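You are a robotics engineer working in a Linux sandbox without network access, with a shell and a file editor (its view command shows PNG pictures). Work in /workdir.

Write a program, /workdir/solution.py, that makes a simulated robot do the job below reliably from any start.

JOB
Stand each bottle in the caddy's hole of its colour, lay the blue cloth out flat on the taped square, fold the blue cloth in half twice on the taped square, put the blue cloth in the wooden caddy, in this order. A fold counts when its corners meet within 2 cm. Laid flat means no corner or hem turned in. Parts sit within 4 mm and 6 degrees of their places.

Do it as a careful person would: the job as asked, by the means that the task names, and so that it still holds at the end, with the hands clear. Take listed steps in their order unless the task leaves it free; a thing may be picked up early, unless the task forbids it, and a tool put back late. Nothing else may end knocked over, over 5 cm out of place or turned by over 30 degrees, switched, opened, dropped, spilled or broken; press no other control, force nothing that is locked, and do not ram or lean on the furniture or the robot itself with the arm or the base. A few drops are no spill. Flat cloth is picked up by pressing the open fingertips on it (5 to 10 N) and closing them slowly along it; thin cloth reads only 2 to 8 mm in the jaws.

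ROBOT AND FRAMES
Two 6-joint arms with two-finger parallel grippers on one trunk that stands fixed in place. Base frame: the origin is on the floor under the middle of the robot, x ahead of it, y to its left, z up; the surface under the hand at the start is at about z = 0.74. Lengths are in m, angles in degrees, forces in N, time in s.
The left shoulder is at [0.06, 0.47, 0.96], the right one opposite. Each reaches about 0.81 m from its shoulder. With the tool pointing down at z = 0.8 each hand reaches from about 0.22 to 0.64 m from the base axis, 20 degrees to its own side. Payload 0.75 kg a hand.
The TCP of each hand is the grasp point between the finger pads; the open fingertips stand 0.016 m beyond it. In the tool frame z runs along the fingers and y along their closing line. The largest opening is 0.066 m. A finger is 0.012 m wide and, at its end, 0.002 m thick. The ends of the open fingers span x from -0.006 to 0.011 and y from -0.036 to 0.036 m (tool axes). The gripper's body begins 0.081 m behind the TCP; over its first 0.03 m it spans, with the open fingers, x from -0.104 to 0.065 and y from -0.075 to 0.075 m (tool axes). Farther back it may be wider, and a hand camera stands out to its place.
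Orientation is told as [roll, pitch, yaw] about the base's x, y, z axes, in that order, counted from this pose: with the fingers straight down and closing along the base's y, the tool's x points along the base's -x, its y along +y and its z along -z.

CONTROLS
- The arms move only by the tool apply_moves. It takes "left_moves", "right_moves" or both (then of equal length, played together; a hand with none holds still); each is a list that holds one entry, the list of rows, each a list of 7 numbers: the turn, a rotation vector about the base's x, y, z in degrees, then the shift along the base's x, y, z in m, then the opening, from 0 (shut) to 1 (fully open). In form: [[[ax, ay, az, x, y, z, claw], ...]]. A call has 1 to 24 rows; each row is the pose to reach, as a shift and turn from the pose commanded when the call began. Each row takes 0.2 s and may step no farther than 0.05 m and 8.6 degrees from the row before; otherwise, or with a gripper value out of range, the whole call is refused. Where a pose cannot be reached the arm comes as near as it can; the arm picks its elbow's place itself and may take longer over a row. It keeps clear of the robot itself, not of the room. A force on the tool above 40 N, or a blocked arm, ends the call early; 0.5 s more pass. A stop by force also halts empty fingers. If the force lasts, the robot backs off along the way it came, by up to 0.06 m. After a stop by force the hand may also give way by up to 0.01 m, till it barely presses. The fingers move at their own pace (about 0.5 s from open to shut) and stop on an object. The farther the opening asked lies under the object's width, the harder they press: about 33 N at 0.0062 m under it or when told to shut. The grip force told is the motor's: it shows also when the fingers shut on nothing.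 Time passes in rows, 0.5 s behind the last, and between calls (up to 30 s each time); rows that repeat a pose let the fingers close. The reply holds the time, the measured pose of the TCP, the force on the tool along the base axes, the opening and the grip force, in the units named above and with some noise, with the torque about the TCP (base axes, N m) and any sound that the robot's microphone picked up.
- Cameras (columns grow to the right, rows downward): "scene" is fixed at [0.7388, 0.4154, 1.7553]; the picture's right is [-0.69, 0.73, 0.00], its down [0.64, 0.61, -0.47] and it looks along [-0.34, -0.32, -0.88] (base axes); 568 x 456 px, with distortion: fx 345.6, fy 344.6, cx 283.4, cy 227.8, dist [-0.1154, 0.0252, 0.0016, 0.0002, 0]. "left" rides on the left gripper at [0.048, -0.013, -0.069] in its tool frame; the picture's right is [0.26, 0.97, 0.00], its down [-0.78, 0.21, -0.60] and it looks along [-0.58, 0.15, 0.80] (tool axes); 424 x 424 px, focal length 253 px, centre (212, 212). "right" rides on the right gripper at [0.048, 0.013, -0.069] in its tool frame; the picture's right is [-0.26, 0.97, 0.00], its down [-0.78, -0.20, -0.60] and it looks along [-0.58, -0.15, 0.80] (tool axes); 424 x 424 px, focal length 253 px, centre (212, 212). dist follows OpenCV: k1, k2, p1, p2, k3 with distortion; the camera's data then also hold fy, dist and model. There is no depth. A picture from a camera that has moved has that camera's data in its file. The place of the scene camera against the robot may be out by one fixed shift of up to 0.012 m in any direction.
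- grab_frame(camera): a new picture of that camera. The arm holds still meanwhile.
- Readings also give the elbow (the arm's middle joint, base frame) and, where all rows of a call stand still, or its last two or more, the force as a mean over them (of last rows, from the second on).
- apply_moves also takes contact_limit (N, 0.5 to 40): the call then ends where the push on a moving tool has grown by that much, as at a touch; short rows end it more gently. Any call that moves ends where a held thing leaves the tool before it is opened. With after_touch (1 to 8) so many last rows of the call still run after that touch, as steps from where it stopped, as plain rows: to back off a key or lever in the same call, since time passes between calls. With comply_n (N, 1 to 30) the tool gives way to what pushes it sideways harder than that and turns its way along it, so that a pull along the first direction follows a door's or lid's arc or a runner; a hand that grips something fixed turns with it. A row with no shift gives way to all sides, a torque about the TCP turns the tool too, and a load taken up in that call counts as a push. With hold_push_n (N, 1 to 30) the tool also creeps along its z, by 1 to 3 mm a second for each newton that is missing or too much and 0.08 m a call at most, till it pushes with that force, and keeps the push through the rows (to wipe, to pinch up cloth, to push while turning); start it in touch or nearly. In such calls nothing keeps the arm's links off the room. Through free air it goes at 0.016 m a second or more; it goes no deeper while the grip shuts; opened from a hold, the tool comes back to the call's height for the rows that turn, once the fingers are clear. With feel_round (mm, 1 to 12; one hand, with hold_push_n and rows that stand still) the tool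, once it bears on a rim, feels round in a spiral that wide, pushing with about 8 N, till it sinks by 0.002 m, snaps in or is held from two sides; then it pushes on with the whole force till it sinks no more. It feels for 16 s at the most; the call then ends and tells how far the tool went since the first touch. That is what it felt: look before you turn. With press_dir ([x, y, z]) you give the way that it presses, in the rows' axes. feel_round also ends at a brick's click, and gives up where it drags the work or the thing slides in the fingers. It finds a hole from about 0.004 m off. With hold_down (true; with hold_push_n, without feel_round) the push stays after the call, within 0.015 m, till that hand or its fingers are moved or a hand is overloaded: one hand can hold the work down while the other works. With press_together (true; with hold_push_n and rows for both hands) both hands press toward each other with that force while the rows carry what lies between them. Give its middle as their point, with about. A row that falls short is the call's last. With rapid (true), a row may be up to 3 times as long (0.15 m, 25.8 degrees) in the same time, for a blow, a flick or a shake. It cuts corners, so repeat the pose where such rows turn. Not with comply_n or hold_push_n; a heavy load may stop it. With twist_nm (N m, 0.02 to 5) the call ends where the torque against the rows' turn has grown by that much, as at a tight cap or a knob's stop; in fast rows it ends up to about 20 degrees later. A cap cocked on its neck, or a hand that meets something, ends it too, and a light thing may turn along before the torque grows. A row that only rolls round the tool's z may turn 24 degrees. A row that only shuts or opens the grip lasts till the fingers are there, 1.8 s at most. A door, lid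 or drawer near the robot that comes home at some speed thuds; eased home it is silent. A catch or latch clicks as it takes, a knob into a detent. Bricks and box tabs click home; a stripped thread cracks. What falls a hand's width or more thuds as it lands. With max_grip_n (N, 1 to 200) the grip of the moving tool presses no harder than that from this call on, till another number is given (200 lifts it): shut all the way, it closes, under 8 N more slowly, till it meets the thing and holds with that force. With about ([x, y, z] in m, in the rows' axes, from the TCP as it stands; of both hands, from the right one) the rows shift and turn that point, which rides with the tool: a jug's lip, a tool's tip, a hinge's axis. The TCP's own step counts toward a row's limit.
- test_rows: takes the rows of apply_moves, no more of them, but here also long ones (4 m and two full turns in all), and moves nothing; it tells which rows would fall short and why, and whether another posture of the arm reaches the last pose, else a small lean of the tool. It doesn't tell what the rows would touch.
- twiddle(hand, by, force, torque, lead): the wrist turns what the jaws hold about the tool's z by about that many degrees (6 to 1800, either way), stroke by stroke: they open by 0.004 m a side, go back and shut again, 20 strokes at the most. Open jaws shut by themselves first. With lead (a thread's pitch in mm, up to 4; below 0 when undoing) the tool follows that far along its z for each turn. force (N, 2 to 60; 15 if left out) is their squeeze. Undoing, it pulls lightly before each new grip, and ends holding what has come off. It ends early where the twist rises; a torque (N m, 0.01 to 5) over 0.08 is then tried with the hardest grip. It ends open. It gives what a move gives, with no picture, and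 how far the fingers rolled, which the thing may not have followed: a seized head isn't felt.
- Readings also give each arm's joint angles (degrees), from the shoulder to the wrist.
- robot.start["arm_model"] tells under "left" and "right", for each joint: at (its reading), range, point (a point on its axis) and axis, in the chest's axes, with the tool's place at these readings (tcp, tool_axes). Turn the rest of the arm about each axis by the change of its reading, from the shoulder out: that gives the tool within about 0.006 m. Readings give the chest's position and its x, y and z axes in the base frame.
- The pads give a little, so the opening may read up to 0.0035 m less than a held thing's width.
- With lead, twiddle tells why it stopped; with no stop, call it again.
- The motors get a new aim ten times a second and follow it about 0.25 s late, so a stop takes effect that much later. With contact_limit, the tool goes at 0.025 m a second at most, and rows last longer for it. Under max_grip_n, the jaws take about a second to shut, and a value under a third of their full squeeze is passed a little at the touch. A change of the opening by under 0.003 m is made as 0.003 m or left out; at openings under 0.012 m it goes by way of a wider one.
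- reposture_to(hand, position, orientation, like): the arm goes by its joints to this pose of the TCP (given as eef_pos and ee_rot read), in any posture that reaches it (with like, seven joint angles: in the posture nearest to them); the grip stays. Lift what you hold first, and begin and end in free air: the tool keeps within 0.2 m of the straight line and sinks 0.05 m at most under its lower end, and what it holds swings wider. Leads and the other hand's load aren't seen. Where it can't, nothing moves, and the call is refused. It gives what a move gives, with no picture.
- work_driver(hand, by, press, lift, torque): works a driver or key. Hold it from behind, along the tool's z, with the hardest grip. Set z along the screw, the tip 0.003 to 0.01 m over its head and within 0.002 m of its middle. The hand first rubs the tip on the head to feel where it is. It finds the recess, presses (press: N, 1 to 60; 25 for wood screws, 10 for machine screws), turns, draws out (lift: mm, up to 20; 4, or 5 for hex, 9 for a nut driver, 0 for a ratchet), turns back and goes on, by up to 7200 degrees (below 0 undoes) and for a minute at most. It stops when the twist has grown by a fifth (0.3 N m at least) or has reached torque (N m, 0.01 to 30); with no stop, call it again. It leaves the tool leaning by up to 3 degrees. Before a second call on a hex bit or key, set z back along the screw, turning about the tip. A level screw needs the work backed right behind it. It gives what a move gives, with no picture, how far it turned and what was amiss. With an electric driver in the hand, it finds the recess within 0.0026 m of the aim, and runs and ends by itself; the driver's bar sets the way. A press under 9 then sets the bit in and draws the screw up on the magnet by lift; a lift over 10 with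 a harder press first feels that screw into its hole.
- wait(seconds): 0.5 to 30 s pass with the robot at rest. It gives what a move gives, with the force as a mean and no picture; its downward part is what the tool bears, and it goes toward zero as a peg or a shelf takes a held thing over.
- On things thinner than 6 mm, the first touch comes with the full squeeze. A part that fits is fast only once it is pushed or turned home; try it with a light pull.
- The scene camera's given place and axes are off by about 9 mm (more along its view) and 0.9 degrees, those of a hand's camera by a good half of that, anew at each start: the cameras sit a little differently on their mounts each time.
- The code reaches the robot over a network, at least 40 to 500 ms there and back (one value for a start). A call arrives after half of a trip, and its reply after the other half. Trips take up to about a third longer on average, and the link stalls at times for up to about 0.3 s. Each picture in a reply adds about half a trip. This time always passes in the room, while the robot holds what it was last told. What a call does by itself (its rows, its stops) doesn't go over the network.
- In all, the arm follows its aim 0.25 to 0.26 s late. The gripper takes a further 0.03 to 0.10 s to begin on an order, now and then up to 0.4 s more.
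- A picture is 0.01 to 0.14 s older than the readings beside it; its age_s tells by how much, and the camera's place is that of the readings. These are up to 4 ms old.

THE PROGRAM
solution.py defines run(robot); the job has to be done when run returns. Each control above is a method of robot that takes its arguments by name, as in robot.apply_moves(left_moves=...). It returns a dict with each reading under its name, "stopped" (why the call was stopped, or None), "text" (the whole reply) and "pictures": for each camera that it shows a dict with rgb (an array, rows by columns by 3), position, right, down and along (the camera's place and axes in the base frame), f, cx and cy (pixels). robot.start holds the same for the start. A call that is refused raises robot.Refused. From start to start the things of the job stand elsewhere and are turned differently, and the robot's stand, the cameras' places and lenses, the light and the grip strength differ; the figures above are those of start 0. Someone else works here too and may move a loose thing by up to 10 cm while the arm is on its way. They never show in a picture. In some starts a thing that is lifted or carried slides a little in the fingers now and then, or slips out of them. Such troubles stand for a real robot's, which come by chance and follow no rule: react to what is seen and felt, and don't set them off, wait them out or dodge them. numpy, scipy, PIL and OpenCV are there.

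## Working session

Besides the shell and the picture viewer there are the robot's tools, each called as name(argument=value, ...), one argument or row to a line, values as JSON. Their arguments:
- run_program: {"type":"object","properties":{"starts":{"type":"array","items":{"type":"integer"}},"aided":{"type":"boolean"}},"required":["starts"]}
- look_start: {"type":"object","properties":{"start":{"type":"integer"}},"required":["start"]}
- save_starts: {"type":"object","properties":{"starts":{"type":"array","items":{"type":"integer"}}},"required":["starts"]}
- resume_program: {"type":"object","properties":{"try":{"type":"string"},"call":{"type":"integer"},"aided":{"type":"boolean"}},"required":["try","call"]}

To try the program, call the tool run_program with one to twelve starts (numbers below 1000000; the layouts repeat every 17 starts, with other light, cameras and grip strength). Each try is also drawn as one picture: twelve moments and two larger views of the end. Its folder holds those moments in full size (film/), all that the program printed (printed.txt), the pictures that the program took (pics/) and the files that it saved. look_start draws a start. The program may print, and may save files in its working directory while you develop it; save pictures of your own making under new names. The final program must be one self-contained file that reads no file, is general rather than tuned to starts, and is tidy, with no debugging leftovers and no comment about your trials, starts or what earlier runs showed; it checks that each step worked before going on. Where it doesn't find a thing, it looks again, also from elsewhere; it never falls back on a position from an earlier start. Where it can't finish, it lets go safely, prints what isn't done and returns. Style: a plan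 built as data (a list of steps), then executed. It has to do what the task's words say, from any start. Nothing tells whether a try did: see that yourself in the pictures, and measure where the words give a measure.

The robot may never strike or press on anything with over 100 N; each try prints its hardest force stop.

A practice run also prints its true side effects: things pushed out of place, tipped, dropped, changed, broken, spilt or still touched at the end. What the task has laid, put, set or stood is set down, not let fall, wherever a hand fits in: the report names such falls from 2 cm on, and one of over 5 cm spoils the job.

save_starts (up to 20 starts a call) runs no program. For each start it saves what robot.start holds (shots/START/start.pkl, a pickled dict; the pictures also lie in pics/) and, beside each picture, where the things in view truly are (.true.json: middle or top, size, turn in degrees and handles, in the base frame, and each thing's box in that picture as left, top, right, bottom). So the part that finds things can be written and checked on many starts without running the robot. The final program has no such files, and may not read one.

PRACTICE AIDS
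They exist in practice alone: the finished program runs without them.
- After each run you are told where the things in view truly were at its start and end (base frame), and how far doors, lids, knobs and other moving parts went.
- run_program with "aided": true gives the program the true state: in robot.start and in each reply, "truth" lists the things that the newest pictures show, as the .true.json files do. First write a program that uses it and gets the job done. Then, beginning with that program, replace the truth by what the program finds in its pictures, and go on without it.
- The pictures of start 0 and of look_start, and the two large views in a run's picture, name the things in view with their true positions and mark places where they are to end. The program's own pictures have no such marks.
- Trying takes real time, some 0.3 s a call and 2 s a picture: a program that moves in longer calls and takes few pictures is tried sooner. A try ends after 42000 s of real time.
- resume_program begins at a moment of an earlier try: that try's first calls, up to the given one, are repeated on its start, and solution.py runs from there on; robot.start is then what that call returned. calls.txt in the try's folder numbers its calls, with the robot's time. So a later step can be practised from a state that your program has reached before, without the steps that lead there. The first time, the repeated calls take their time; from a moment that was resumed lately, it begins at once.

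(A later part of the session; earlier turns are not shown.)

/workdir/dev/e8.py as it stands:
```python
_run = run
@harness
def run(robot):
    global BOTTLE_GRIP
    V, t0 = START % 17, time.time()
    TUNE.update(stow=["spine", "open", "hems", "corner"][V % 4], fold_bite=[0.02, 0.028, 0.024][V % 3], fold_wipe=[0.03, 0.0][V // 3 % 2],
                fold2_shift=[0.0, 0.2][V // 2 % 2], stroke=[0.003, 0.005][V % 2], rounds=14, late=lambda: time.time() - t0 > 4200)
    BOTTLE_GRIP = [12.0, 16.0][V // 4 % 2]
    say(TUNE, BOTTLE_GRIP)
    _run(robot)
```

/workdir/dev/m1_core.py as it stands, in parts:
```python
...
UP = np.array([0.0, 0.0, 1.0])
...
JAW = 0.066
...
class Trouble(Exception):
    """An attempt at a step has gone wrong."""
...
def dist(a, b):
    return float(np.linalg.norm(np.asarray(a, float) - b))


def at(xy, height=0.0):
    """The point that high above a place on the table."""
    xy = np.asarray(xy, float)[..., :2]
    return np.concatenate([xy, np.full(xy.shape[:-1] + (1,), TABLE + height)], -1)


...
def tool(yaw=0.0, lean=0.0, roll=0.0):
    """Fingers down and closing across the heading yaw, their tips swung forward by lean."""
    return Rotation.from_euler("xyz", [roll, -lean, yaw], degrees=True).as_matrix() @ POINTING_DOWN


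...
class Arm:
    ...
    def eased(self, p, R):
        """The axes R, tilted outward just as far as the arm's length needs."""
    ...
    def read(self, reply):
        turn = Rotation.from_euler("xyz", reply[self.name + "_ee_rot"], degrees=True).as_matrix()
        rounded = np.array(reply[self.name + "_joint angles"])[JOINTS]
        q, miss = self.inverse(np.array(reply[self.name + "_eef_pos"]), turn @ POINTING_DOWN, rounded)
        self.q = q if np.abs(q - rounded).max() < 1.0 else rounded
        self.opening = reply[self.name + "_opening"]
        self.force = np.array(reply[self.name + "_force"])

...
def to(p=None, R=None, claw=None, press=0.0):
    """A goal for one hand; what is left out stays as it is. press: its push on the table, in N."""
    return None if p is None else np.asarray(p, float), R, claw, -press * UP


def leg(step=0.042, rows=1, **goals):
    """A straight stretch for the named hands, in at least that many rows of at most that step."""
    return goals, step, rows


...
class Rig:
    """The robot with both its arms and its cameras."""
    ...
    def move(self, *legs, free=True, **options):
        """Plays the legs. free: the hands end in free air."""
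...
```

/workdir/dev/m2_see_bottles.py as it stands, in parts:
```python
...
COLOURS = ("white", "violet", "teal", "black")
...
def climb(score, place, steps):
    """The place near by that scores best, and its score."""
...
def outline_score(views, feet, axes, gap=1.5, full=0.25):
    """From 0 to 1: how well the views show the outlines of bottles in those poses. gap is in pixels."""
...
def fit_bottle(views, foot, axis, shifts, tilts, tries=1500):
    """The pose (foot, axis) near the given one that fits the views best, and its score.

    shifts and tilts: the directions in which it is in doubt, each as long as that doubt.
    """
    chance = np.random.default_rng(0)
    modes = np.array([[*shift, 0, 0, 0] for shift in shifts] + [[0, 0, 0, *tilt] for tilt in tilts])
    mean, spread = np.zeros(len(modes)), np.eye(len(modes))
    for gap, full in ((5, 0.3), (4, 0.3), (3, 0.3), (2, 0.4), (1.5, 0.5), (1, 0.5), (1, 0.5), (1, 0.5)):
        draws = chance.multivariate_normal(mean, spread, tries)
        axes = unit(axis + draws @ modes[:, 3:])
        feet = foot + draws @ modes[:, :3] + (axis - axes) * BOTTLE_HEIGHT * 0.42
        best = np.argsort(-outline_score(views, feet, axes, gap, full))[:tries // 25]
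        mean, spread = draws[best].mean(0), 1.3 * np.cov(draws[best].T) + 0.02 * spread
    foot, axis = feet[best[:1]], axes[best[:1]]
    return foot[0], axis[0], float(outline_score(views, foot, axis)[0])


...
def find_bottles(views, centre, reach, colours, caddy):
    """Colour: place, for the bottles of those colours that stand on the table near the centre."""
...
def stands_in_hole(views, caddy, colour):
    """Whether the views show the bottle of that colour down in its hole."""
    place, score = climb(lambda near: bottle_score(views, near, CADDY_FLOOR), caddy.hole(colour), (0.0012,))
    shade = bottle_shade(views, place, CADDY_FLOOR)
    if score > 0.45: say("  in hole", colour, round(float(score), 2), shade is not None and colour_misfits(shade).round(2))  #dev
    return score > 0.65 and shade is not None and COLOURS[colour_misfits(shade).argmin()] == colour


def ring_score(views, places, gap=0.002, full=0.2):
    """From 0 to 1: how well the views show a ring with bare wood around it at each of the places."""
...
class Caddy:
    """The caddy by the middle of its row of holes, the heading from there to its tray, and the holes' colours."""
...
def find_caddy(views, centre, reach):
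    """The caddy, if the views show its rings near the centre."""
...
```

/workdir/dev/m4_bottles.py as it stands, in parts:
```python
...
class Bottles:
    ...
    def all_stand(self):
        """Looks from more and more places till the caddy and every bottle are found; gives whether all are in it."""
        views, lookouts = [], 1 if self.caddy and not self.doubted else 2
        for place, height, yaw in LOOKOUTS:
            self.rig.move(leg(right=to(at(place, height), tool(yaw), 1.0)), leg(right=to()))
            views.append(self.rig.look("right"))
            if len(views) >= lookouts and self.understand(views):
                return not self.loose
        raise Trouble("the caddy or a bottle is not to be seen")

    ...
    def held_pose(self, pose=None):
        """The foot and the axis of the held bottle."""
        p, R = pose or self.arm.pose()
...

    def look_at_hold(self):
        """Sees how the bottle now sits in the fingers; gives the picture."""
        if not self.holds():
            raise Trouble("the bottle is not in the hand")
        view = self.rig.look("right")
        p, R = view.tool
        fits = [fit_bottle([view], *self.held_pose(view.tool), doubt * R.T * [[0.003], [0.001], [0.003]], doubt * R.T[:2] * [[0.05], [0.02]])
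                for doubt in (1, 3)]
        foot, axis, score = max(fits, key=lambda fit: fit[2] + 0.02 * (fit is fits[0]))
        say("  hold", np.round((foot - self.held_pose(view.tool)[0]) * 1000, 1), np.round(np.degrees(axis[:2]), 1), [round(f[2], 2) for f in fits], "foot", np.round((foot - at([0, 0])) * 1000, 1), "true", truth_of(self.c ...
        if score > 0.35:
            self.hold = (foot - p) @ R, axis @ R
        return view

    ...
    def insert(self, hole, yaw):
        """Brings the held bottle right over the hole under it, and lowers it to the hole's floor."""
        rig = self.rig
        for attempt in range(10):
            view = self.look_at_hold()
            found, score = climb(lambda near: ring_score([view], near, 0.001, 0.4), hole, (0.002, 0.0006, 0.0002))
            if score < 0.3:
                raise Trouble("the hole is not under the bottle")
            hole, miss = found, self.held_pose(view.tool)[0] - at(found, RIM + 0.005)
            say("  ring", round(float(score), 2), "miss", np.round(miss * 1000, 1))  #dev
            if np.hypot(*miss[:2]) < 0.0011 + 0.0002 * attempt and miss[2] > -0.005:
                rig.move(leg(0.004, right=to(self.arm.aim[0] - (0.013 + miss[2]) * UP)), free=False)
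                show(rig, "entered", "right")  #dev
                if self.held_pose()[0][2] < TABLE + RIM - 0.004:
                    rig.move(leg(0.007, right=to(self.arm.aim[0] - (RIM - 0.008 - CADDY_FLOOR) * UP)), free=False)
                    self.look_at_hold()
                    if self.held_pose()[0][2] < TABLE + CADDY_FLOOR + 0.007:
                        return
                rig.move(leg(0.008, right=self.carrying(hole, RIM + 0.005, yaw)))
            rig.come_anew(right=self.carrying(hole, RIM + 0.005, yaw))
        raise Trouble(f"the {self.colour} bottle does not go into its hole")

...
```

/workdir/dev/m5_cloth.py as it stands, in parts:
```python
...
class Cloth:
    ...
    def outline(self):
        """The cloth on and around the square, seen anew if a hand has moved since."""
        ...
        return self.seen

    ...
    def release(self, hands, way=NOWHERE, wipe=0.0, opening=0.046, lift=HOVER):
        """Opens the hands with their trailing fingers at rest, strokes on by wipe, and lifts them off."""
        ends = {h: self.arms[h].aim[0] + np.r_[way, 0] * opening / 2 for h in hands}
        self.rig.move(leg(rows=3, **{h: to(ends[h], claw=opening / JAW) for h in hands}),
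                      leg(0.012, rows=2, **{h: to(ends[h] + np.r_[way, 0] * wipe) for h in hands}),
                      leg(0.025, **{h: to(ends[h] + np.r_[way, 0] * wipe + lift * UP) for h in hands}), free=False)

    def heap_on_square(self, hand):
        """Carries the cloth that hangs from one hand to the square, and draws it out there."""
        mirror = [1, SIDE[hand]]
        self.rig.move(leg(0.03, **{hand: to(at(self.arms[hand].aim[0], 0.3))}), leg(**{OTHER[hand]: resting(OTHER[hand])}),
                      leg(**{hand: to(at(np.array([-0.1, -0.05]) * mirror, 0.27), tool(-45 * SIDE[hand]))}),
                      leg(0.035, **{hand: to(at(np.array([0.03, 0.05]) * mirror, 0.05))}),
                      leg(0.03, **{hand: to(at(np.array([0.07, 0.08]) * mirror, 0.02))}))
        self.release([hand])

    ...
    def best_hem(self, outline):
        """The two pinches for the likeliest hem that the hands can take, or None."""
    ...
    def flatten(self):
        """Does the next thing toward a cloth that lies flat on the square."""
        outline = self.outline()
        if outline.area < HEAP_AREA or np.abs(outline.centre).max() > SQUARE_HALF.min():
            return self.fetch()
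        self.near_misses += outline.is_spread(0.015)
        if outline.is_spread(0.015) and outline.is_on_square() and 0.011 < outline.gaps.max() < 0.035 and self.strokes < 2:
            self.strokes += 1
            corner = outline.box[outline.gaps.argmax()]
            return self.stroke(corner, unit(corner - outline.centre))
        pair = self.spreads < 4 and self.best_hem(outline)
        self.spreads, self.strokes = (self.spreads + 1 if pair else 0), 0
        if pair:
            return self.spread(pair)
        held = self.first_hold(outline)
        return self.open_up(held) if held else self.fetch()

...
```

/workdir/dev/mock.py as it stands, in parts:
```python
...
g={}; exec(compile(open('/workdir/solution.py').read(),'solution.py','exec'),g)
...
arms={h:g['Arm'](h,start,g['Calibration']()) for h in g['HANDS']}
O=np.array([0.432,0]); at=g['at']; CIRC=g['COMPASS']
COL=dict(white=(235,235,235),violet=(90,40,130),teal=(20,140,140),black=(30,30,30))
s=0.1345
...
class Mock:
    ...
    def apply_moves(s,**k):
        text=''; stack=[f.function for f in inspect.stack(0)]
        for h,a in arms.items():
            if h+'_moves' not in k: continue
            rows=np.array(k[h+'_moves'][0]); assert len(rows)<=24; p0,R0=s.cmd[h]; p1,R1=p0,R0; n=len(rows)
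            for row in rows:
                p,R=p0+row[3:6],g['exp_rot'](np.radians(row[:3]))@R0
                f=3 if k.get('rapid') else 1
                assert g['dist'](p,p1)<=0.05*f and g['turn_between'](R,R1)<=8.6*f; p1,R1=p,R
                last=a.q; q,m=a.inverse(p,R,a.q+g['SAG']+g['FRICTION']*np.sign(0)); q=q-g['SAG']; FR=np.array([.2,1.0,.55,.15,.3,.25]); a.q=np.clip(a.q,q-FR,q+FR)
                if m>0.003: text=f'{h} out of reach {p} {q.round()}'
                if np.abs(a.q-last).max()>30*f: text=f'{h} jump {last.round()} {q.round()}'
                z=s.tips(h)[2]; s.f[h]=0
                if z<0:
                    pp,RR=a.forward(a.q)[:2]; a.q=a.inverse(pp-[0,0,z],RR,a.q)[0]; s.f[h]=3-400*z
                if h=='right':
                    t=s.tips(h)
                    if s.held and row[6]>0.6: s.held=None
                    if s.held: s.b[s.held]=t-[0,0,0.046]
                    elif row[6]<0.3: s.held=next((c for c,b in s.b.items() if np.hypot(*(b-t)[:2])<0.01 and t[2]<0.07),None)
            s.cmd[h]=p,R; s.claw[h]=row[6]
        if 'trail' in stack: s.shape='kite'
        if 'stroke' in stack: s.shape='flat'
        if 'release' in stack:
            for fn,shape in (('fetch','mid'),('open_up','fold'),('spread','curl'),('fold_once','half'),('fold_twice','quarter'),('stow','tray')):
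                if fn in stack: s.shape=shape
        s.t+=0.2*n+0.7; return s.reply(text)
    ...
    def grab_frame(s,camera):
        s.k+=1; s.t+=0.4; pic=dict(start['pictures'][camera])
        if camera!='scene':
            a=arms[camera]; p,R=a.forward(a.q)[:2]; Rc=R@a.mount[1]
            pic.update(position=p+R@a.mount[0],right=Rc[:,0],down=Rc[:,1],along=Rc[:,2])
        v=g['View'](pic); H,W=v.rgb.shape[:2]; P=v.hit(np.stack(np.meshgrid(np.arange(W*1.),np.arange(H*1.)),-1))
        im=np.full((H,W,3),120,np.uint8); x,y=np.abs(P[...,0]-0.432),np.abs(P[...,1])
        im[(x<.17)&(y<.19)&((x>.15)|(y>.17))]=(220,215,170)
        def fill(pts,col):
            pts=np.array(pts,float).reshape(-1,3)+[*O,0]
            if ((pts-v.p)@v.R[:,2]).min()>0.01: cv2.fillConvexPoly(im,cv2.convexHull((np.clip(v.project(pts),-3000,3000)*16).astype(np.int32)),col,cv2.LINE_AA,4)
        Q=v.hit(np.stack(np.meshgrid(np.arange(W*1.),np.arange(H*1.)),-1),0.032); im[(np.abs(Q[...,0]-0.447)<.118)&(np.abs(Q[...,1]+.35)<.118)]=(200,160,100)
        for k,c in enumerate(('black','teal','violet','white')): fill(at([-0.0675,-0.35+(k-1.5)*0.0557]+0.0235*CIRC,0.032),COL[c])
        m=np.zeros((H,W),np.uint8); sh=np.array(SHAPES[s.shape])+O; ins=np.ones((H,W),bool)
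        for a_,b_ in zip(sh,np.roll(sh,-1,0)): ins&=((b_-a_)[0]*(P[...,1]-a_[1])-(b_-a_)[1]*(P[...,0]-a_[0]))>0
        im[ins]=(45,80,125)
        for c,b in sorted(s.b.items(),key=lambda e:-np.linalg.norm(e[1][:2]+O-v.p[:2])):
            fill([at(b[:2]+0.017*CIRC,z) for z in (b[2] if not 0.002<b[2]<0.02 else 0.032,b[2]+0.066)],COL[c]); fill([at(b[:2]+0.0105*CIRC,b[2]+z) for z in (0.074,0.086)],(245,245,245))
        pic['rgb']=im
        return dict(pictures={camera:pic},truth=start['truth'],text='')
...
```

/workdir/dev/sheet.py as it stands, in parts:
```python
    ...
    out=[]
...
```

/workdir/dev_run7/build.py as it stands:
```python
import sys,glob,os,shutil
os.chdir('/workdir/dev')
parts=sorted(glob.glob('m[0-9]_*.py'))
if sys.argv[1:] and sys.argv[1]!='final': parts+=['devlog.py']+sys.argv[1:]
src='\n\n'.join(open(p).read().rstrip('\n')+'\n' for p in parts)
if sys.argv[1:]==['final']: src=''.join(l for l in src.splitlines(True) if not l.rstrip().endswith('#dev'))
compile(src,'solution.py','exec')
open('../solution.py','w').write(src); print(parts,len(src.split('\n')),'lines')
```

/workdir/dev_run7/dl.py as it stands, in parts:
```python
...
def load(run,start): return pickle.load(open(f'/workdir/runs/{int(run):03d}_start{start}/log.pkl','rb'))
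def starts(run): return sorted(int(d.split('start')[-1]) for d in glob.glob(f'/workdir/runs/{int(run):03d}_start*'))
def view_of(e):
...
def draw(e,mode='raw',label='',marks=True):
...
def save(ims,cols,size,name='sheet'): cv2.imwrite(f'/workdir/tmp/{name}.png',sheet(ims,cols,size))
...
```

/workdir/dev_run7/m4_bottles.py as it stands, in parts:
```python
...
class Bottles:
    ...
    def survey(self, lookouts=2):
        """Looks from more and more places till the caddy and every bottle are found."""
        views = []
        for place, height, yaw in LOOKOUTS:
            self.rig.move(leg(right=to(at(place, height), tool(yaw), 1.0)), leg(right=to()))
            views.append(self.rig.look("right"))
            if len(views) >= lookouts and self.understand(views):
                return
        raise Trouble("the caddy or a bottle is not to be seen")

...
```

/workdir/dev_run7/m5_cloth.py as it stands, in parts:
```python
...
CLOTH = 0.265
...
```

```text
[234 t=341.4] BOTTLES caddy [-0.0673 -0.3498] 0.0 btvw true [-0.0675 -0.35    0.756 ] stood {} loose {'violet': ([0.1, 0.5], 0.0, 0), 'teal': ([0.1, 0.4], 0.0, 0), 'black
stand each bottle in its hole: the caddy or a bottle is not to be seen
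[234 t=341.4] MISHAP stand each bottle in its hole the caddy or a bottle is not to be seen
[239 t=348.1] BOTTLES caddy [-0.0673 -0.3498] 0.0 btvw true [-0.0675 -0.35    0.756 ] stood {} loose {'teal': ([0.1, 0.4], 0.0, 0), 'black': ([0.0, 0.0], 0.0, 0), 'violet
[241 t=352.0] BOTTLES caddy [-0.0673 -0.3498] 0.0 btvw true [-0.0675 -0.35    0.756 ] stood {} loose {'violet': ([0.1, 0.5], 0.0, 0), 'teal': ([0.1, 0.4], 0.0, 0), 'black
[243 t=354.5] BOTTLES caddy [-0.0673 -0.3498] 0.0 btvw true [-0.0675 -0.35    0.756 ] stood {} loose {'violet': ([0.1, 0.5], 0.0, 0), 'teal': ([0.1, 0.4], 0.0, 0), 'black
[245 t=357.0] BOTTLES caddy [-0.0673 -0.3498] 0.0 btvw true [-0.0675 -0.35    0.756 ] stood {} loose {'violet': ([0.1, 0.5], 0.0, 0), 'teal': ([0.1, 0.4], 0.0, 0), 'black
[247 t=361.1] BOTTLES caddy [-0.0673 -0.3498] 0.0 btvw true [-0.0675 -0.35    0.756 ] stood {} loose {'violet': ([0.1, 0.5], 0.0, 0), 'teal': ([0.1, 0.4], 0.0, 0), 'black
stand each bottle in its hole: the caddy or a bottle is not to be seen
[247 t=361.1] MISHAP stand each bottle in its hole the caddy or a bottle is not to be seen
[252 t=367.8] BOTTLES caddy [-0.0673 -0.3498] 0.0 btvw true [-0.0675 -0.35    0.756 ] stood {} loose {'teal': ([0.1, 0.4], 0.0, 0), 'black': ([0.0, 0.0], 0.0, 0), 'violet
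[254 t=371.7] BOTTLES caddy [-0.0673 -0.3498] 0.0 btvw true [-0.0675 -0.35    0.756 ] stood {} loose {'violet': ([0.1, 0.5], 0.0, 0), 'teal': ([0.1, 0.4], 0.0, 0), 'black
[256 t=374.2] BOTTLES caddy [-0.0673 -0.3498] 0.0 btvw true [-0.0675 -0.35    0.756 ] stood {} loose {'violet': ([0.1, 0.5], 0.0, 0), 'teal': ([0.1, 0.4], 0.0, 0), 'black
[258 t=376.7] BOTTLES caddy [-0.0673 -0.3498] 0.0 btvw true [-0.0675 -0.35    0.756 ] stood {} loose {'violet': ([0.1, 0.5], 0.0, 0), 'teal': ([0.1, 0.4], 0.0, 0), 'black
[260 t=380.8] BOTTLES caddy [-0.0673 -0.3498] 0.0 btvw true [-0.0675 -0.35    0.756 ] stood {} loose {'violet': ([0.1, 0.5], 0.0, 0), 'teal': ([0.1, 0.4], 0.0, 0), 'black
stand each bottle in its hole: the caddy or a bottle is not to be seen
[260 t=380.8] MISHAP stand each bottle in its hole the caddy or a bottle is not to be seen
[265 t=387.5] BOTTLES caddy [-0.0673 -0.3499] 0.0 btvw true [-0.0675 -0.35    0.756 ] stood {} loose {'teal': ([0.1, 0.4], 0.0, 0), 'black': ([0.0, 0.0], 0.0, 0), 'violet
[267 t=391.4] BOTTLES caddy [-0.0673 -0.3499] 0.0 btvw true [-0.0675 -0.35    0.756 ] stood {} loose {'violet': ([0.1, 0.5], 0.0, 0), 'teal': ([0.1, 0.4], 0.0, 0), 'black
[269 t=393.9] BOTTLES caddy [-0.0673 -0.3499] 0.0 btvw true [-0.0675 -0.35    0.756 ] stood {} loose {'violet': ([0.1, 0.5], 0.0, 0), 'teal': ([0.1, 0.4], 0.0, 0), 'black
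[271 t=396.4] BOTTLES caddy [-0.0673 -0.3499] 0.0 btvw true [-0.0675 -0.35    0.756 ] stood {} loose {'violet': ([0.1, 0.5], 0.0, 0), 'teal': ([0.1, 0.4], 0.0, 0), 'black
[273 t=400.5] BOTTLES caddy [-0.0673 -0.3499] 0.0 btvw true [-0.0675 -0.35    0.756 ] stood {} loose {'violet': ([0.1, 0.5], 0.0, 0), 'teal': ([0.1, 0.4], 0.0, 0), 'black
stand each bottle in its hole: the caddy or a bottle is not to be seen
[273 t=400.5] MISHAP stand each bottle in its hole the caddy or a bottle is not to be seen
[278 t=407.2] BOTTLES caddy [-0.0673 -0.3499] 0.0 btvw true [-0.0675 -0.35    0.756 ] stood {} loose {'teal': ([0.1, 0.4], 0.0, 0), 'black': ([0.0, 0.0], 0.0, 0), 'violet
[280 t=411.1] BOTTLES caddy [-0.0676 -0.3498] 0.0 btvw true [-0.0675 -0.35    0.756 ] stood {} loose {'violet': ([0.1, 0.5], 0.0, 0), 'teal': ([0.1, 0.8], 0.0, 0), 'black
[282 t=413.6] BOTTLES caddy [-0.0676 -0.3498] 0.0 btvw true [-0.0675 -0.35    0.756 ] stood {} loose {'violet': ([0.1, 0.5], 0.0, 0), 'teal': ([0.1, 0.8], 0.0, 0), 'black
[284 t=416.1] BOTTLES caddy [-0.0676 -0.3498] 0.0 btvw true [-0.0675 -0.35    0.756 ] stood {} loose {'violet': ([0.1, 0.5], 0.0, 0), 'teal': ([0.1, 0.8], 0.0, 0), 'black
[286 t=420.2] BOTTLES caddy [-0.0676 -0.3498] 0.0 btvw true [-0.0675 -0.35    0.756 ] stood {} loose {'violet': ([0.1, 0.5], 0.0, 0), 'teal': ([0.1, 0.8], 0.0, 0), 'black
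stand each bottle in its hole: the caddy or a bottle is not to be seen
[286 t=420.2] MISHAP stand each bottle in its hole the caddy or a bottle is not to be seen
[291 t=426.9] BOTTLES caddy [-0.0673 -0.3499] 0.0 btvw true [-0.0675 -0.35    0.756 ] stood {} loose {'teal': ([0.1, 0.4], 0.0, 0), 'black': ([0.0, 0.0], 0.0, 0), 'violet
[293 t=430.8] BOTTLES caddy [-0.0676 -0.3498] 0.0 btvw true [-0.0675 -0.35    0.756 ] stood {} loose {'violet': ([0.1, 0.5], 0.0, 0), 'teal': ([0.1, 0.4], 0.0, 0), 'black
[295 t=433.3] BOTTLES caddy [-0.0676 -0.3498] 0.0 btvw true [-0.0675 -0.35    0.756 ] stood {} loose {'violet': ([0.1, 0.5], 0.0, 0), 'teal': ([0.1, 0.4], 0.0, 0), 'black
[297 t=435.8] BOTTLES caddy [-0.0676 -0.3498] 0.0 btvw true [-0.0675 -0.35    0.756 ] stood {} loose {'violet': ([0.1, 0.5], 0.0, 0), 'teal': ([0.1, 0.4], 0.0, 0), 'black
[299 t=439.9] BOTTLES caddy [-0.0676 -0.3498] 0.0 btvw true [-0.0675 -0.35    0.756 ] stood {} loose {'violet': ([0.1, 0.5], 0.0, 0), 'teal': ([0.1, 0.4], 0.0, 0), 'black
stand each bottle in its hole: the caddy or a bottle is not to be seen
[299 t=439.9] MISHAP stand each bottle in its hole the caddy or a bottle is not to be seen
Not done: stand each bottle in its hole; lay the cloth flat on the square; fold the cloth in half; fold the cloth in half again; put the cloth in the caddy; take the hand
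[301 t=444.7] real seconds 307
```

```bash
cd /workdir/dev; python3 - <<'E'
s=open('mock.py').read()
s=s.replace("for z in (0.074,0.086)],(245,245,245))","for z in (0.077,0.089)],(245,245,245)); fill([at(b[:2]+r*CIRC,b[2]+z) for r,z in ((0.004,0.09),(0.002,0.108))],(205,205,205))")
s=s.replace("white=(235,235,235)","white=(200,200,200)")
open('mock.py','w').write(s)
s=open('m5_cloth.py').read()
s=s.replace("pair = self.spreads < 4 and self.best_hem(outline)","pair = self.spreads < 4 and outline.area > 0.42 * CLOTH.prod() and self.best_hem(outline)")
open('m5_cloth.py','w').write(s)
E
cat > t33.py <<'E'
# survey scores on logged lookout views
from dl import *
import dl
run=int(sys.argv[1]); got=[]
def say(*a): got.append(a)
dl.say=say
for s in starts(run):
    L=load(run,s); row=[]
    E=[e for e in L if e['cam']=='right' and dist(e['hands']['right'][0],at((-0.14,-0.32),0.31))<0.03]
    E2=[e for e in L if e['cam']=='right' and dist(e['hands']['right'][0],at((-0.12,-0.52),0.28))<0.03]
    for es in ([E[0],E2[0]],[E[0]],[E[-1]]):
        V=[view_of(e) for e in es]; c=find_caddy(V,(-0.02,-0.36),0.25); got.clear()
        st={k for k in COLOURS if stands_in_hole(V,c,k)}; inh=[f"{g[1][0]}{g[2]}" for g in got]; got.clear()
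        lo=find_bottles(V,(-0.04,-0.38),0.32,set(COLOURS)-st,c)
        row.append(f"{len(st)}+{len(lo)} "+' '.join(inh)+' / '+' '.join(f"{c[0]}{sc}" for sc,c,p in got[0][1][:5]))
    print(s,' | '.join(row))
E
python3 t33.py 7; python3 build.py e8.py; timeout 400 python3 mock.py > ../tmp/mock.txt 2>&1; grep -v "settle\|press\|hold\|shut\|shift\|corners\|stretch\|rated\|in hole\|ring\|entered\|BOTTLES" ../tmp/mock.txt | cut -c1-150 | tail -40
```

```text
0 0+4 w0.51 / b0.84 t0.83 v0.8 w0.76 w0.26 | 0+4  / b0.84 v0.8 t0.79 w0.69 w0.44 | 1+3 w0.77 / b0.85 v0.8 t0.77 w0.55 v0.34
1 0+4 w0.52 / b0.79 w0.78 v0.78 t0.77 w0.59 | 0+4  / w0.8 b0.79 v0.78 t0.67 w0.59 | 1+3 w0.74 / v0.79 b0.77 t0.68 w0.52 w0.13
2 0+4 w0.54 / t0.83 w0.82 v0.8 b0.64 w0.52 | 0+3  / w0.82 v0.8 t0.8 v0.43 w0.14 | 1+2 w0.75 / v0.81 t0.78 w0.5 w0.13
3 0+4 w0.54 / b0.82 w0.8 v0.79 t0.79 w0.56 | 0+4  / w0.82 b0.82 v0.79 t0.7 w0.56 | 1+3 w0.76 / b0.83 v0.8 t0.69 w0.5 w0.15
4 0+4 w0.53 / v0.8 b0.79 t0.78 w0.76 w0.25 | 0+3  / v0.8 b0.79 w0.78 v0.44 w0.12 | 1+2 w0.74 / b0.82 v0.79 v0.39 w0.14
5 0+4 w0.56 / t0.85 v0.82 w0.81 b0.79 w0.58 | 0+2  / t0.82 b0.79 w0.41 w0.11 w0.06 | 0+3  / t0.81 b0.8 w0.64 v0.4 w0.11
6 0+4 w0.49 / t0.83 b0.8 v0.79 w0.78 w0.51 | 0+3  / b0.8 t0.79 v0.79 w0.51 v0.42 | 1+3 w0.75 / t0.8 v0.79 b0.77 w0.54 v0.42
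7 0+4 w0.56 / v0.81 t0.8 w0.79 b0.79 w0.55 | 0+3  / w0.83 v0.81 b0.79 w0.55 v0.43 | 1+2 w0.76 / v0.81 b0.8 w0.54 v0.41 w0.13
8 0+4 w0.55 / t0.87 v0.8 w0.78 b0.73 w0.56 | 0+3  / t0.8 v0.8 w0.78 v0.41 w0.15 | 0+4  / v0.79 w0.78 t0.78 b0.67 v0.4
9 0+4 w0.54 / v0.79 w0.79 b0.76 t0.73 w0.47 | 0+4  / v0.79 w0.78 b0.75 t0.62 v0.41 | 1+2 w0.75 / b0.76 t0.62 v0.4 w0.13
10 0+4 w0.53 / b0.8 t0.8 v0.8 w0.77 w0.59 | 0+3  / v0.8 w0.78 b0.78 v0.38 w0.12 | 2+1 w0.72 v0.77 / b0.8 w0.39 w0.11 w0.07
11 0+4 w0.53 / t0.85 b0.83 v0.79 w0.64 w0.52 | 0+3  / b0.83 t0.81 v0.79 v0.41 w0.13 | 0+3  / b0.83 t0.81 v0.78 w0.58 v0.42
['m1_core.py', 'm2_see_bottles.py', 'm3_see_cloth.py', 'm4_bottles.py', 'm5_cloth.py', 'm6_plan.py', 'devlog.py', 'e8.py'] 1935 lines
stand each bottle in its hole: the caddy or a bottle is not to be seen
[62 t=82.7] MISHAP stand each bottle in its hole the caddy or a bottle is not to be seen
stand each bottle in its hole: the caddy or a bottle is not to be seen
[75 t=102.4] MISHAP stand each bottle in its hole the caddy or a bottle is not to be seen
stand each bottle in its hole: the caddy or a bottle is not to be seen
[88 t=122.1] MISHAP stand each bottle in its hole the caddy or a bottle is not to be seen
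stand each bottle in its hole: the caddy or a bottle is not to be seen
[101 t=141.8] MISHAP stand each bottle in its hole the caddy or a bottle is not to be seen
stand each bottle in its hole: the caddy or a bottle is not to be seen
[114 t=161.5] MISHAP stand each bottle in its hole the caddy or a bottle is not to be seen
stand each bottle in its hole: the caddy or a bottle is not to be seen
[127 t=181.2] MISHAP stand each bottle in its hole the caddy or a bottle is not to be seen
stand each bottle in its hole: the caddy or a bottle is not to be seen
[140 t=200.9] MISHAP stand each bottle in its hole the caddy or a bottle is not to be seen
stand each bottle in its hole: the caddy or a bottle is not to be seen
[153 t=220.6] MISHAP stand each bottle in its hole the caddy or a bottle is not to be seen
stand each bottle in its hole: the caddy or a bottle is not to be seen
[166 t=240.3] MISHAP stand each bottle in its hole the caddy or a bottle is not to be seen
stand each bottle in its hole: the caddy or a bottle is not to be seen
[179 t=260.0] MISHAP stand each bottle in its hole the caddy or a bottle is not to be seen
stand each bottle in its hole: the caddy or a bottle is not to be seen
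[192 t=279.7] MISHAP stand each bottle in its hole the caddy or a bottle is not to be seen
stand each bottle in its hole: the caddy or a bottle is not to be seen
[205 t=299.4] MISHAP stand each bottle in its hole the caddy or a bottle is not to be seen
stand each bottle in its hole: the caddy or a bottle is not to be seen
[218 t=319.1] MISHAP stand each bottle in its hole the caddy or a bottle is not to be seen
stand each bottle in its hole: the caddy or a bottle is not to be seen
[231 t=338.8] MISHAP stand each bottle in its hole the caddy or a bottle is not to be seen
stand each bottle in its hole: the caddy or a bottle is not to be seen
[244 t=358.5] MISHAP stand each bottle in its hole the caddy or a bottle is not to be seen
stand each bottle in its hole: the caddy or a bottle is not to be seen
[257 t=378.2] MISHAP stand each bottle in its hole the caddy or a bottle is not to be seen
stand each bottle in its hole: the caddy or a bottle is not to be seen
[270 t=397.9] MISHAP stand each bottle in its hole the caddy or a bottle is not to be seen
stand each bottle in its hole: the caddy or a bottle is not to be seen
[283 t=417.6] MISHAP stand each bottle in its hole the caddy or a bottle is not to be seen
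stand each bottle in its hole: the caddy or a bottle is not to be seen
[296 t=437.3] MISHAP stand each bottle in its hole the caddy or a bottle is not to be seen
Not done: stand each bottle in its hole; lay the cloth flat on the square; fold the cloth in half; fold the cloth in half again; put the cloth in the 
[298 t=442.1] real seconds 354
```

```bash
cd /workdir/dev; grep -v "settle\|press" ../tmp/mock.txt | cut -c1-230 | head -32
```

```text
[0 t=0.0] {'bite': 0.028, 'tip_bite': 0.035, 'fold_bite': 0.02, 'fold_wipe': 0.03, 'fold2_shift': 0.0, 'stow': 'spine', 'stow_bite': 0.028, 'stow_wipe': 0.0, 'stroke': 0.003, 'rounds': 14, 'late': <function run.<locals>.<lambda> a
[12 t=10.9] calibrated [(3, False), (3, False)] [-0.432   0.0001  0.    ]
[13 t=13.8] DONE find the taped square
[17 t=18.0]   rated [(0.89, 'teal', [-0.154, -0.46]), (0.86, 'black', [-0.156, -0.34]), (0.85, 'white', [-0.059, -0.534]), (0.83, 'violet', [-0.147, -0.231])]
[17 t=18.0] BOTTLES caddy [-0.0673 -0.3501] 0.0 btvw true [-0.0675 -0.35    0.756 ] stood {} loose {'teal': ([0.1, 0.4], 0.0, 0), 'black': ([-0.1, 0.0], 0.0, 0), 'white': ([-0.2, 0.1], 0.0, 0), 'violet': ([0.0, -0.6], 0.0, 0)}
[19 t=20.3] close white 28 [0.8 0.4] 0.63 true ([0.6, 0.5], 0.0, 0)
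[23 t=25.6]   hold [-0.8 -0.5  0. ] [0.1 0. ] [0.65, 0.65] foot [ -61.5 -533.8   22.3] true ([-2.5, 0.2], 0.0, 0)
[25 t=31.1]   hold [ -5.1 -10.   19. ] [ 1.7 -9.3] [0.42, 0.45] foot [ -70.4 -276.    60.3] true ([-11.4, 258.0], 0.0, 0)
[25 t=31.1]   ring 0.51 miss [-3.1 -9.5 23.3]
[27 t=33.0]   hold [ -0.  -23.9  31.8] [-3.7  7.2] [0.48, 0.55] foot [ -67.3 -290.    69. ] true ([-8.3, 244.0], 0.0, 0)
[27 t=33.0]   ring 0.57 miss [ -0.2 -23.5  32. ]
[29 t=34.9]   hold [-3.7  8.3  5. ] [4.4 4.7] [0.56, 0.63] foot [ -71.1 -257.7   42. ] true ([-12.1, 276.3], 0.0, 0)
[29 t=34.9]   ring 0.59 miss [-4.4  8.2  5. ]
[31 t=36.8]   hold [ 6.7 -1.2  5.9] [-5.5  1.1] [0.72, 0.68] foot [ -60.  -267.    42.9] true ([-1.0, 267.0], 0.0, 0)
[31 t=36.8]   ring 0.58 miss [ 7.1 -1.1  5.9]
[33 t=38.7]   hold [-1.1 -0.  -0.1] [ 1.5 -0.1] [0.72, 0.7] foot [ -68.4 -266.2   36.8] true ([-9.4, 267.8], 0.0, 0)
[33 t=38.7]   ring 0.55 miss [-1.1 -0.3 -0.2]
[34 t=40.6] entered right p [-0.0664 -0.233   0.7548] miss mm [0.3 0.2 0.1] deg 0.0 F [0 0 0] op 0.033
[36 t=41.9]   hold [0.7 0.1 0.2] [0.1 0.1] [0.71, 0.7] foot [ -67.4 -265.8   10. ] true ([-8.4, 268.2], 0.0, 0)
[39 t=47.7]   rated [(0.86, 'black', [-0.156, -0.34]), (0.84, 'violet', [-0.147, -0.23]), (0.82, 'teal', [-0.154, -0.459])]
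[39 t=47.7] BOTTLES caddy [-0.0675 -0.35  ] -0.0 btvw true [-0.0675 -0.35    0.756 ] stood {} loose {'black': ([0.0, -0.1], 0.0, 0), 'violet': ([0.0, -0.2], 0.0, 0), 'teal': ([-0.3, 0.9], 0.0, 0)}
[41 t=50.0]   rated [(0.9, 'teal', [-0.154, -0.459]), (0.86, 'black', [-0.156, -0.34]), (0.84, 'violet', [-0.147, -0.23])]
[41 t=50.0] BOTTLES caddy [-0.0677 -0.3499] -0.0 btvw true [-0.0675 -0.35    0.756 ] stood {} loose {'teal': ([-0.3, 1.2], 0.0, 0), 'black': ([0.0, -0.1], 0.0, 0), 'violet': ([0.0, -0.2], 0.0, 0)}
[43 t=53.9]   rated [(0.91, 'violet', [-0.147, -0.23]), (0.91, 'teal', [-0.154, -0.459]), (0.89, 'black', [-0.156, -0.34]), (0.55, 'white', [-0.092, -0.21])]
[43 t=53.9] BOTTLES caddy [-0.0677 -0.3499] 0.0 btvw true [-0.0675 -0.35    0.756 ] stood {} loose {'violet': ([0.1, 0.1], 0.0, 0), 'teal': ([-0.1, 0.8], 0.0, 0), 'black': ([0.0, 0.3], 0.0, 0)}
[45 t=56.4]   rated [(0.91, 'violet', [-0.147, -0.23]), (0.91, 'teal', [-0.154, -0.459]), (0.89, 'black', [-0.156, -0.34]), (0.55, 'white', [-0.092, -0.21])]
[45 t=56.4] BOTTLES caddy [-0.0677 -0.3499] 0.0 btvw true [-0.0675 -0.35    0.756 ] stood {} loose {'violet': ([0.1, 0.1], 0.0, 0), 'teal': ([-0.1, 0.8], 0.0, 0), 'black': ([0.0, 0.3], 0.0, 0)}
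[47 t=58.9]   rated [(0.91, 'violet', [-0.147, -0.23]), (0.91, 'teal', [-0.154, -0.459]), (0.89, 'black', [-0.156, -0.34]), (0.55, 'white', [-0.092, -0.21])]
[47 t=58.9] BOTTLES caddy [-0.0677 -0.3501] 0.0 btvw true [-0.0675 -0.35    0.756 ] stood {} loose {'violet': ([0.1, 0.1], 0.0, 0), 'teal': ([-0.1, 0.8], 0.0, 0), 'black': ([0.0, 0.3], 0.0, 0)}
[49 t=63.0]   rated [(0.91, 'violet', [-0.147, -0.23]), (0.91, 'teal', [-0.154, -0.459]), (0.89, 'black', [-0.156, -0.34]), (0.55, 'white', [-0.092, -0.21])]
[49 t=63.0] BOTTLES caddy [-0.0677 -0.3501] 0.0 btvw true [-0.0675 -0.35    0.756 ] stood {} loose {'violet': ([0.1, 0.1], 0.0, 0), 'teal': ([-0.1, 0.8], 0.0, 0), 'black': ([0.0, 0.3], 0.0, 0)}
stand each bottle in its hole: the caddy or a bottle is not to be seen
```

```bash
cd /workdir/dev; python3 - <<'E'
from dl import *
L=pickle.load(open('/workdir/tmp/log.pkl','rb'))
ims=[draw(e,'raw','',False) for e in L if e['n'] in (23,25,27)]
R=load(7,0); ims+=[draw(e,'raw','real',False) for e in R if e['tag']=='overhole'][:1]
save(ims,4,380)
E
```

```text
(no output)
```

View /workdir/tmp/sheet.png

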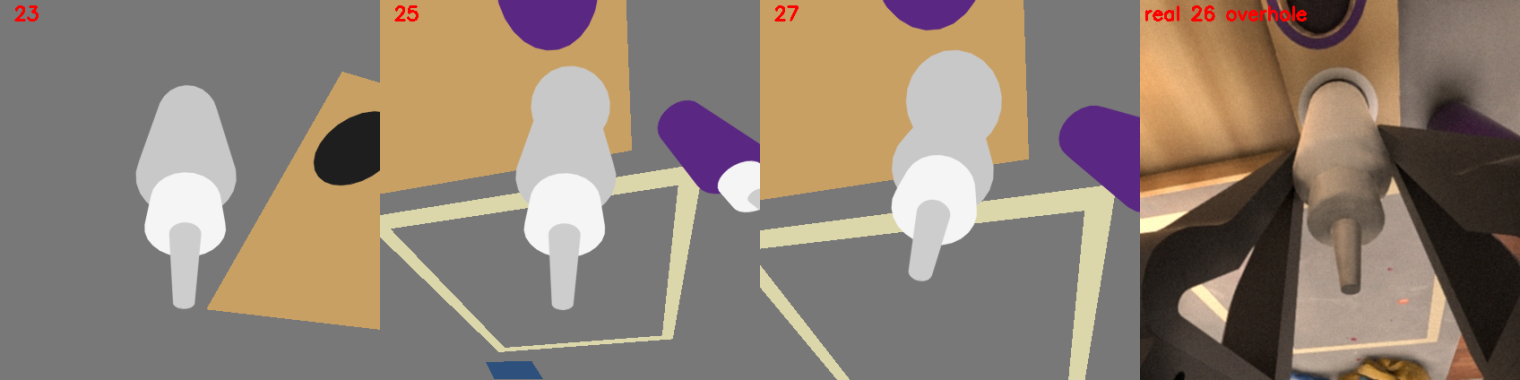

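```bash
cd /workdir/dev; python3 - <<'E'
s=open('m2_see_bottles.py').read()
s=s.replace("best = np.argsort(-outline_score(views, feet, axes, gap, full))[:tries // 25]","best = np.argsort(0.004 * (draws ** 2).sum(1) - outline_score(views, feet, axes, gap, full))[:tries // 25]")
open('m2_see_bottles.py','w').write(s)
s=open('m4_bottles.py').read()
s=s.replace('''        fits = [fit_bottle([view], *self.held_pose(view.tool), doubt * R.T * [[0.003], [0.001], [0.003]], doubt * R.T[:2] * [[0.05], [0.02]])
                for doubt in (1, 3)]
        foot, axis, score = max(fits, key=lambda fit: fit[2] + 0.02 * (fit is fits[0]))
''','''        fits = [fit_bottle([view], *self.held_pose(view.tool), R.T * [[slide], [0.001], [slide]], R.T[:2] * [[tilt], [0.02]])
                for slide, tilt in ((0.0025, 0.04), (0.007, 0.14))]
        foot, axis, score = fits[int(fits[1][2] > fits[0][2] + 0.05)]
''').replace("views, lookouts = [], 1 if self.caddy and not self.doubted else 2","views = []").replace("len(views) >= lookouts and","len(views) > 1 and")
open('m4_bottles.py','w').write(s)
s=open('mock.py').read()
s=s.replace("at([-0.0675,-0.35+(k-1.5)*0.0557]+0.0235*CIRC,0.032),COL[c])","at([-0.0675,-0.35+(k-1.5)*0.0557]+0.0235*CIRC,0.032),COL[c]); fill(at([-0.0675,-0.35+(k-1.5)*0.0557]+0.019*CIRC,0.032),(70,60,50))")
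s=s.replace("(b[2] if not 0.002<b[2]<0.02 else 0.032,b[2]+0.066)","(b[2] if not (0.002<b[2]<0.032 and abs(b[0]+0.0675)<0.004) else 0.032,b[2]+0.066)").replace("if s.held and row[6]>0.6: s.held=None","if s.held and row[6]>0.6: s.b[s.held][2]=0.005; s.held=None")
open('mock.py','w').write(s)
E
cat > t34.py <<'E'
from dl import *
row=[]
for s in starts(7):
    for e in load(7,s):
        if e['cam']=='right' and 0.03<e['hands']['right'][2]<0.04 and e['n']<90 and e['tag']=='overhole':
            v=view_of(e); col=min(COLOURS,key=lambda c:dist(np.array(e['truth'][c+' squeeze bottle']['centre'])-e['origin'],v.tool[0]))
            c=np.array(e['truth'][col+' squeeze bottle']['centre'])-e['origin']-0.054*UP; p,R=v.tool
            F=[fit_bottle([v],p+R[:,2]*0.046,-R[:,2],R.T*[[sl],[0.001],[sl]],R.T[:2]*[[t],[0.02]]) for sl,t in ((0.0025,0.04),(0.007,0.14))]
            hole=min(Caddy(np.array([-0.0675,-0.35]),0).holes,key=lambda h:dist(h,c[:2]))
            found,sc=climb(lambda near: ring_score([v],near,0.001,0.4),hole,(0.002,0.0006,0.0002))
            print(s,col[0],[(np.round(((f[0]-c)-np.r_[found-hole,0])*1000,1).tolist(),round(f[2],2)) for f in F],round(float(sc),2))
E
python3 t34.py; python3 build.py e8.py; timeout 300 python3 mock.py > ../tmp/mock.txt 2>&1; grep -v "settle\|press\|hold\|shut\|shift\|corners\|stretch\|rated\|in hole\|ring\|entered\|BOTTLES" ../tmp/mock.txt | cut -c1-150 | head -50
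```

```text
0 w [([-1.0, 0.1, -0.4], 0.63), ([-1.0, 0.1, -0.4], 0.63)] 0.38
1 w [([-0.1, -0.2, -1.6], 0.63), ([-0.1, -0.2, -1.5], 0.62)] 0.37
2 w [([0.5, -0.0, -1.8], 0.61), ([0.5, -0.0, -1.8], 0.61)] 0.36
3 w [([-0.1, 0.3, -2.5], 0.62), ([-0.1, 0.3, -2.6], 0.62)] 0.37
4 w [([-0.3, -0.1, -1.8], 0.6), ([-0.3, -0.1, -1.9], 0.6)] 0.34
6 w [([-1.2, -0.6, -1.7], 0.62), ([-1.2, -0.7, -1.8], 0.62)] 0.38
7 w [([0.3, -0.2, -2.5], 0.62), ([0.3, -0.2, -2.6], 0.62)] 0.38
9 w [([0.4, 0.7, -1.8], 0.61), ([0.4, 0.3, -1.4], 0.6)] 0.37
9 v [([-0.3, -0.1, -0.5], 0.7), ([-0.3, -0.2, -0.8], 0.7)] 0.45
10 w [([-0.4, -0.9, -0.7], 0.59), ([-0.4, -0.8, -0.7], 0.59)] 0.35
10 v [([-1.0, -1.0, -0.8], 0.71), ([-0.9, -1.0, -0.8], 0.71)] 0.4
['m1_core.py', 'm2_see_bottles.py', 'm3_see_cloth.py', 'm4_bottles.py', 'm5_cloth.py', 'm6_plan.py', 'devlog.py', 'e8.py'] 1935 lines
[13 t=13.8] DONE find the taped square
[19 t=20.3] close white 28 [0.9 0.4] 0.61 true ([0.7, 0.5], 0.0, 0)
[37 t=46.8] close violet 87 [0.2 1.3] 0.76 true ([0.2, 0.7], 0.0, 0)
[55 t=70.9] close teal 43 [ 1.9 -0.1] 0.68 true ([2.0, 0.7], 0.0, 0)
[73 t=95.4] close black 71 [0.9 1.3] 0.69 true ([0.9, 1.1], 0.0, 0)
[89 t=117.6] DONE stand each bottle in its hole
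[92 t=120.7] SURVEY open 0.31 [[195, 316, 1], [242, 260, 3], [117, 376, 34], [111, 421, 1]] area 0.12 [[116, 84], -4, [8, 15, 1, 8]]
[97 t=126.7] FETCH left [0.1803 0.3101]
[112 t=150.8] SURVEY open 0.31 [[195, 316, 1], [242, 260, 3], [117, 376, 34], [111, 421, 1]] area 0.22 [[122, 137], -12, [2, 13, 1, 9]]
[112 t=150.8] OPEN UP right [-0.06  -0.048] 0.5
[127 t=180.9] TRAIL 0.335 (array([-0.125, -0.078]), 0.252, 85, 1.4)
[149 t=213.3] laid left p [0.1095 0.1822 0.7465] miss mm [-0.5 -0.3  1.5] deg 0.2 F [0 0 0] op 0.002
[149 t=213.3] laid right p [ 0.1094 -0.1824  0.7463] miss mm [-0.6  0.   1.3] deg 0.1 F [0 0 0] op 0.002
[155 t=220.3] SURVEY open 0.31 [[195, 316, 1], [242, 260, 3], [117, 376, 34], [111, 421, 1]] area 0.67 [[261, 265], 32, [2, 137, 2, 3]]
[155 t=220.3]   hem 1.5 [-0.124  0.016] [ 0.014 -0.21 ] (1.3, [24, -16])
[155 t=220.3]   hem 1.8 [0.099 0.155] [-0.124  0.016] (0.0, [16, 16])
[155 t=220.3] SPREAD [array([0.085, 0.147]), array([-0.11 ,  0.024])]
[172 t=245.7] laid left p [-0.115   0.1227  0.7448] miss mm [ 1.5 -0.3 -0.2] deg 0.1 F [0 0 0] op 0.002
[172 t=245.7] laid right p [-0.115  -0.1226  0.7452] miss mm [1.5 0.4 0.2] deg 0.2 F [0 0 0] op 0.002
[178 t=251.7] SURVEY open 0.31 [[195, 316, 1], [242, 260, 3], [117, 376, 34], [111, 421, 1]] area 1.01 [[269, 268], 0, [18, 2, 3, 3]]
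[178 t=251.7] STROKE right [-0.1446 -0.134 ]
[182 t=259.6] stroked right p [-0.1487 -0.1383  0.7407] miss mm [-0.5 -0.8 -2.3] deg 0.3 F [0 0 0] op 0.0033000000000000004
[188 t=264.4] SURVEY open 0.31 [[195, 316, 1], [242, 260, 3], [117, 376, 34], [111, 421, 1]] area 1.01 [[269, 268], 0, [3, 3, 4, 3]]
[188 t=264.4] DONE lay the cloth flat on the square
[188 t=264.4] FOLD 1
[200 t=277.0]    target left [-144.  117.] dragged 16 end [-111.  117.]
[200 t=277.0]    target right [-144. -117.] dragged 16 end [-112. -117.]
[206 t=285.4] set left p [-0.1113  0.117   0.748 ] miss mm [0. 0. 0.] deg 0.0 F [0 0 0] op 0.002
[206 t=285.4] set right p [-0.1115 -0.1174  0.748 ] miss mm [ 0. -0.  0.] deg 0.0 F [0 0 0] op 0.002
[214 t=292.2] SURVEY open 0.31 [[195, 316, 1], [242, 260, 3], [117, 376, 34], [111, 421, 1]] area 0.5 [[134, 267], 0, [2, 2, 2, 3]]
[214 t=292.2] DONE fold the cloth in half
[214 t=292.2] FOLD 2
[226 t=309.5]    target left [ -77. -133.] dragged 24 end [-77. -93.]
[230 t=315.6] set left p [-0.0767 -0.0932  0.7527] miss mm [ 0.1 -0.5  0.7] deg 8.2 F [0 0 0] op 0.002
[236 t=323.0] SURVEY open 0.31 [[195, 316, 1], [242, 260, 3], [117, 376, 34], [111, 421, 1]] area 0.25 [[134, 133], 0, [2, 3, 2, 2]]
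[236 t=323.0] DONE fold the cloth in half again
[236 t=323.0] STOW spine
[256 t=355.9] END [[195, 316, 1], [242, 260, 3], [117, 376, 34], [111, 421, 1]] (array([0.122, 0.123]), array([0.001, 0.001, 0.001, 0.015]))
[256 t=355.9] DONE put the cloth in the caddy
[257 t=358.6] DONE take the hands clear
All steps are done.
[257 t=358.6] real seconds 24
```

```bash
cd /workdir/dev; python3 - <<'E'
s=open('m4_bottles.py').read()
s=s.replace('''            if score < 0.3:
                raise Trouble("the hole''','''            if score < 0.22:
                raise Trouble("the hole''')
open('m4_bottles.py','w').write(s)
s=open('m5_cloth.py').read()
a=s.index('        ends = {h: self.arms[h].aim[0] + np.r_[way, 0] * opening / 2'); b=s.index('    def heap_on_square')
s=s[:a]+'''        def opened(advance, rise=0.0):
            goals = {}
            for hand in hands:
                p, R = self.arms[hand].aim
                p = p + np.r_[way, 0] * (opening / 2 + advance)
                slope = abs(self.arms[hand].eased(p, R)[2, 1])
                goals[hand] = to(p + (rise + slope * opening / 2) * UP, claw=opening / JAW)
            return goals

        self.rig.move(leg(rows=3, **opened(0.0)), leg(0.012, rows=2, **opened(wipe)), leg(0.025, **opened(wipe, lift)), free=False)

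'''+s[b:]
open('m5_cloth.py','w').write(s)
E
python3 build.py e8.py; timeout 300 python3 mock.py > ../tmp/mock.txt 2>&1; grep -c . ../tmp/mock.txt; grep "reach\|jump\|MISHAP\|Error\|All steps" ../tmp/mock.txt | cut -c1-150 | head
```

```text
['m1_core.py', 'm2_see_bottles.py', 'm3_see_cloth.py', 'm4_bottles.py', 'm5_cloth.py', 'm6_plan.py', 'devlog.py', 'e8.py'] 1941 lines
166
All steps are done.
```

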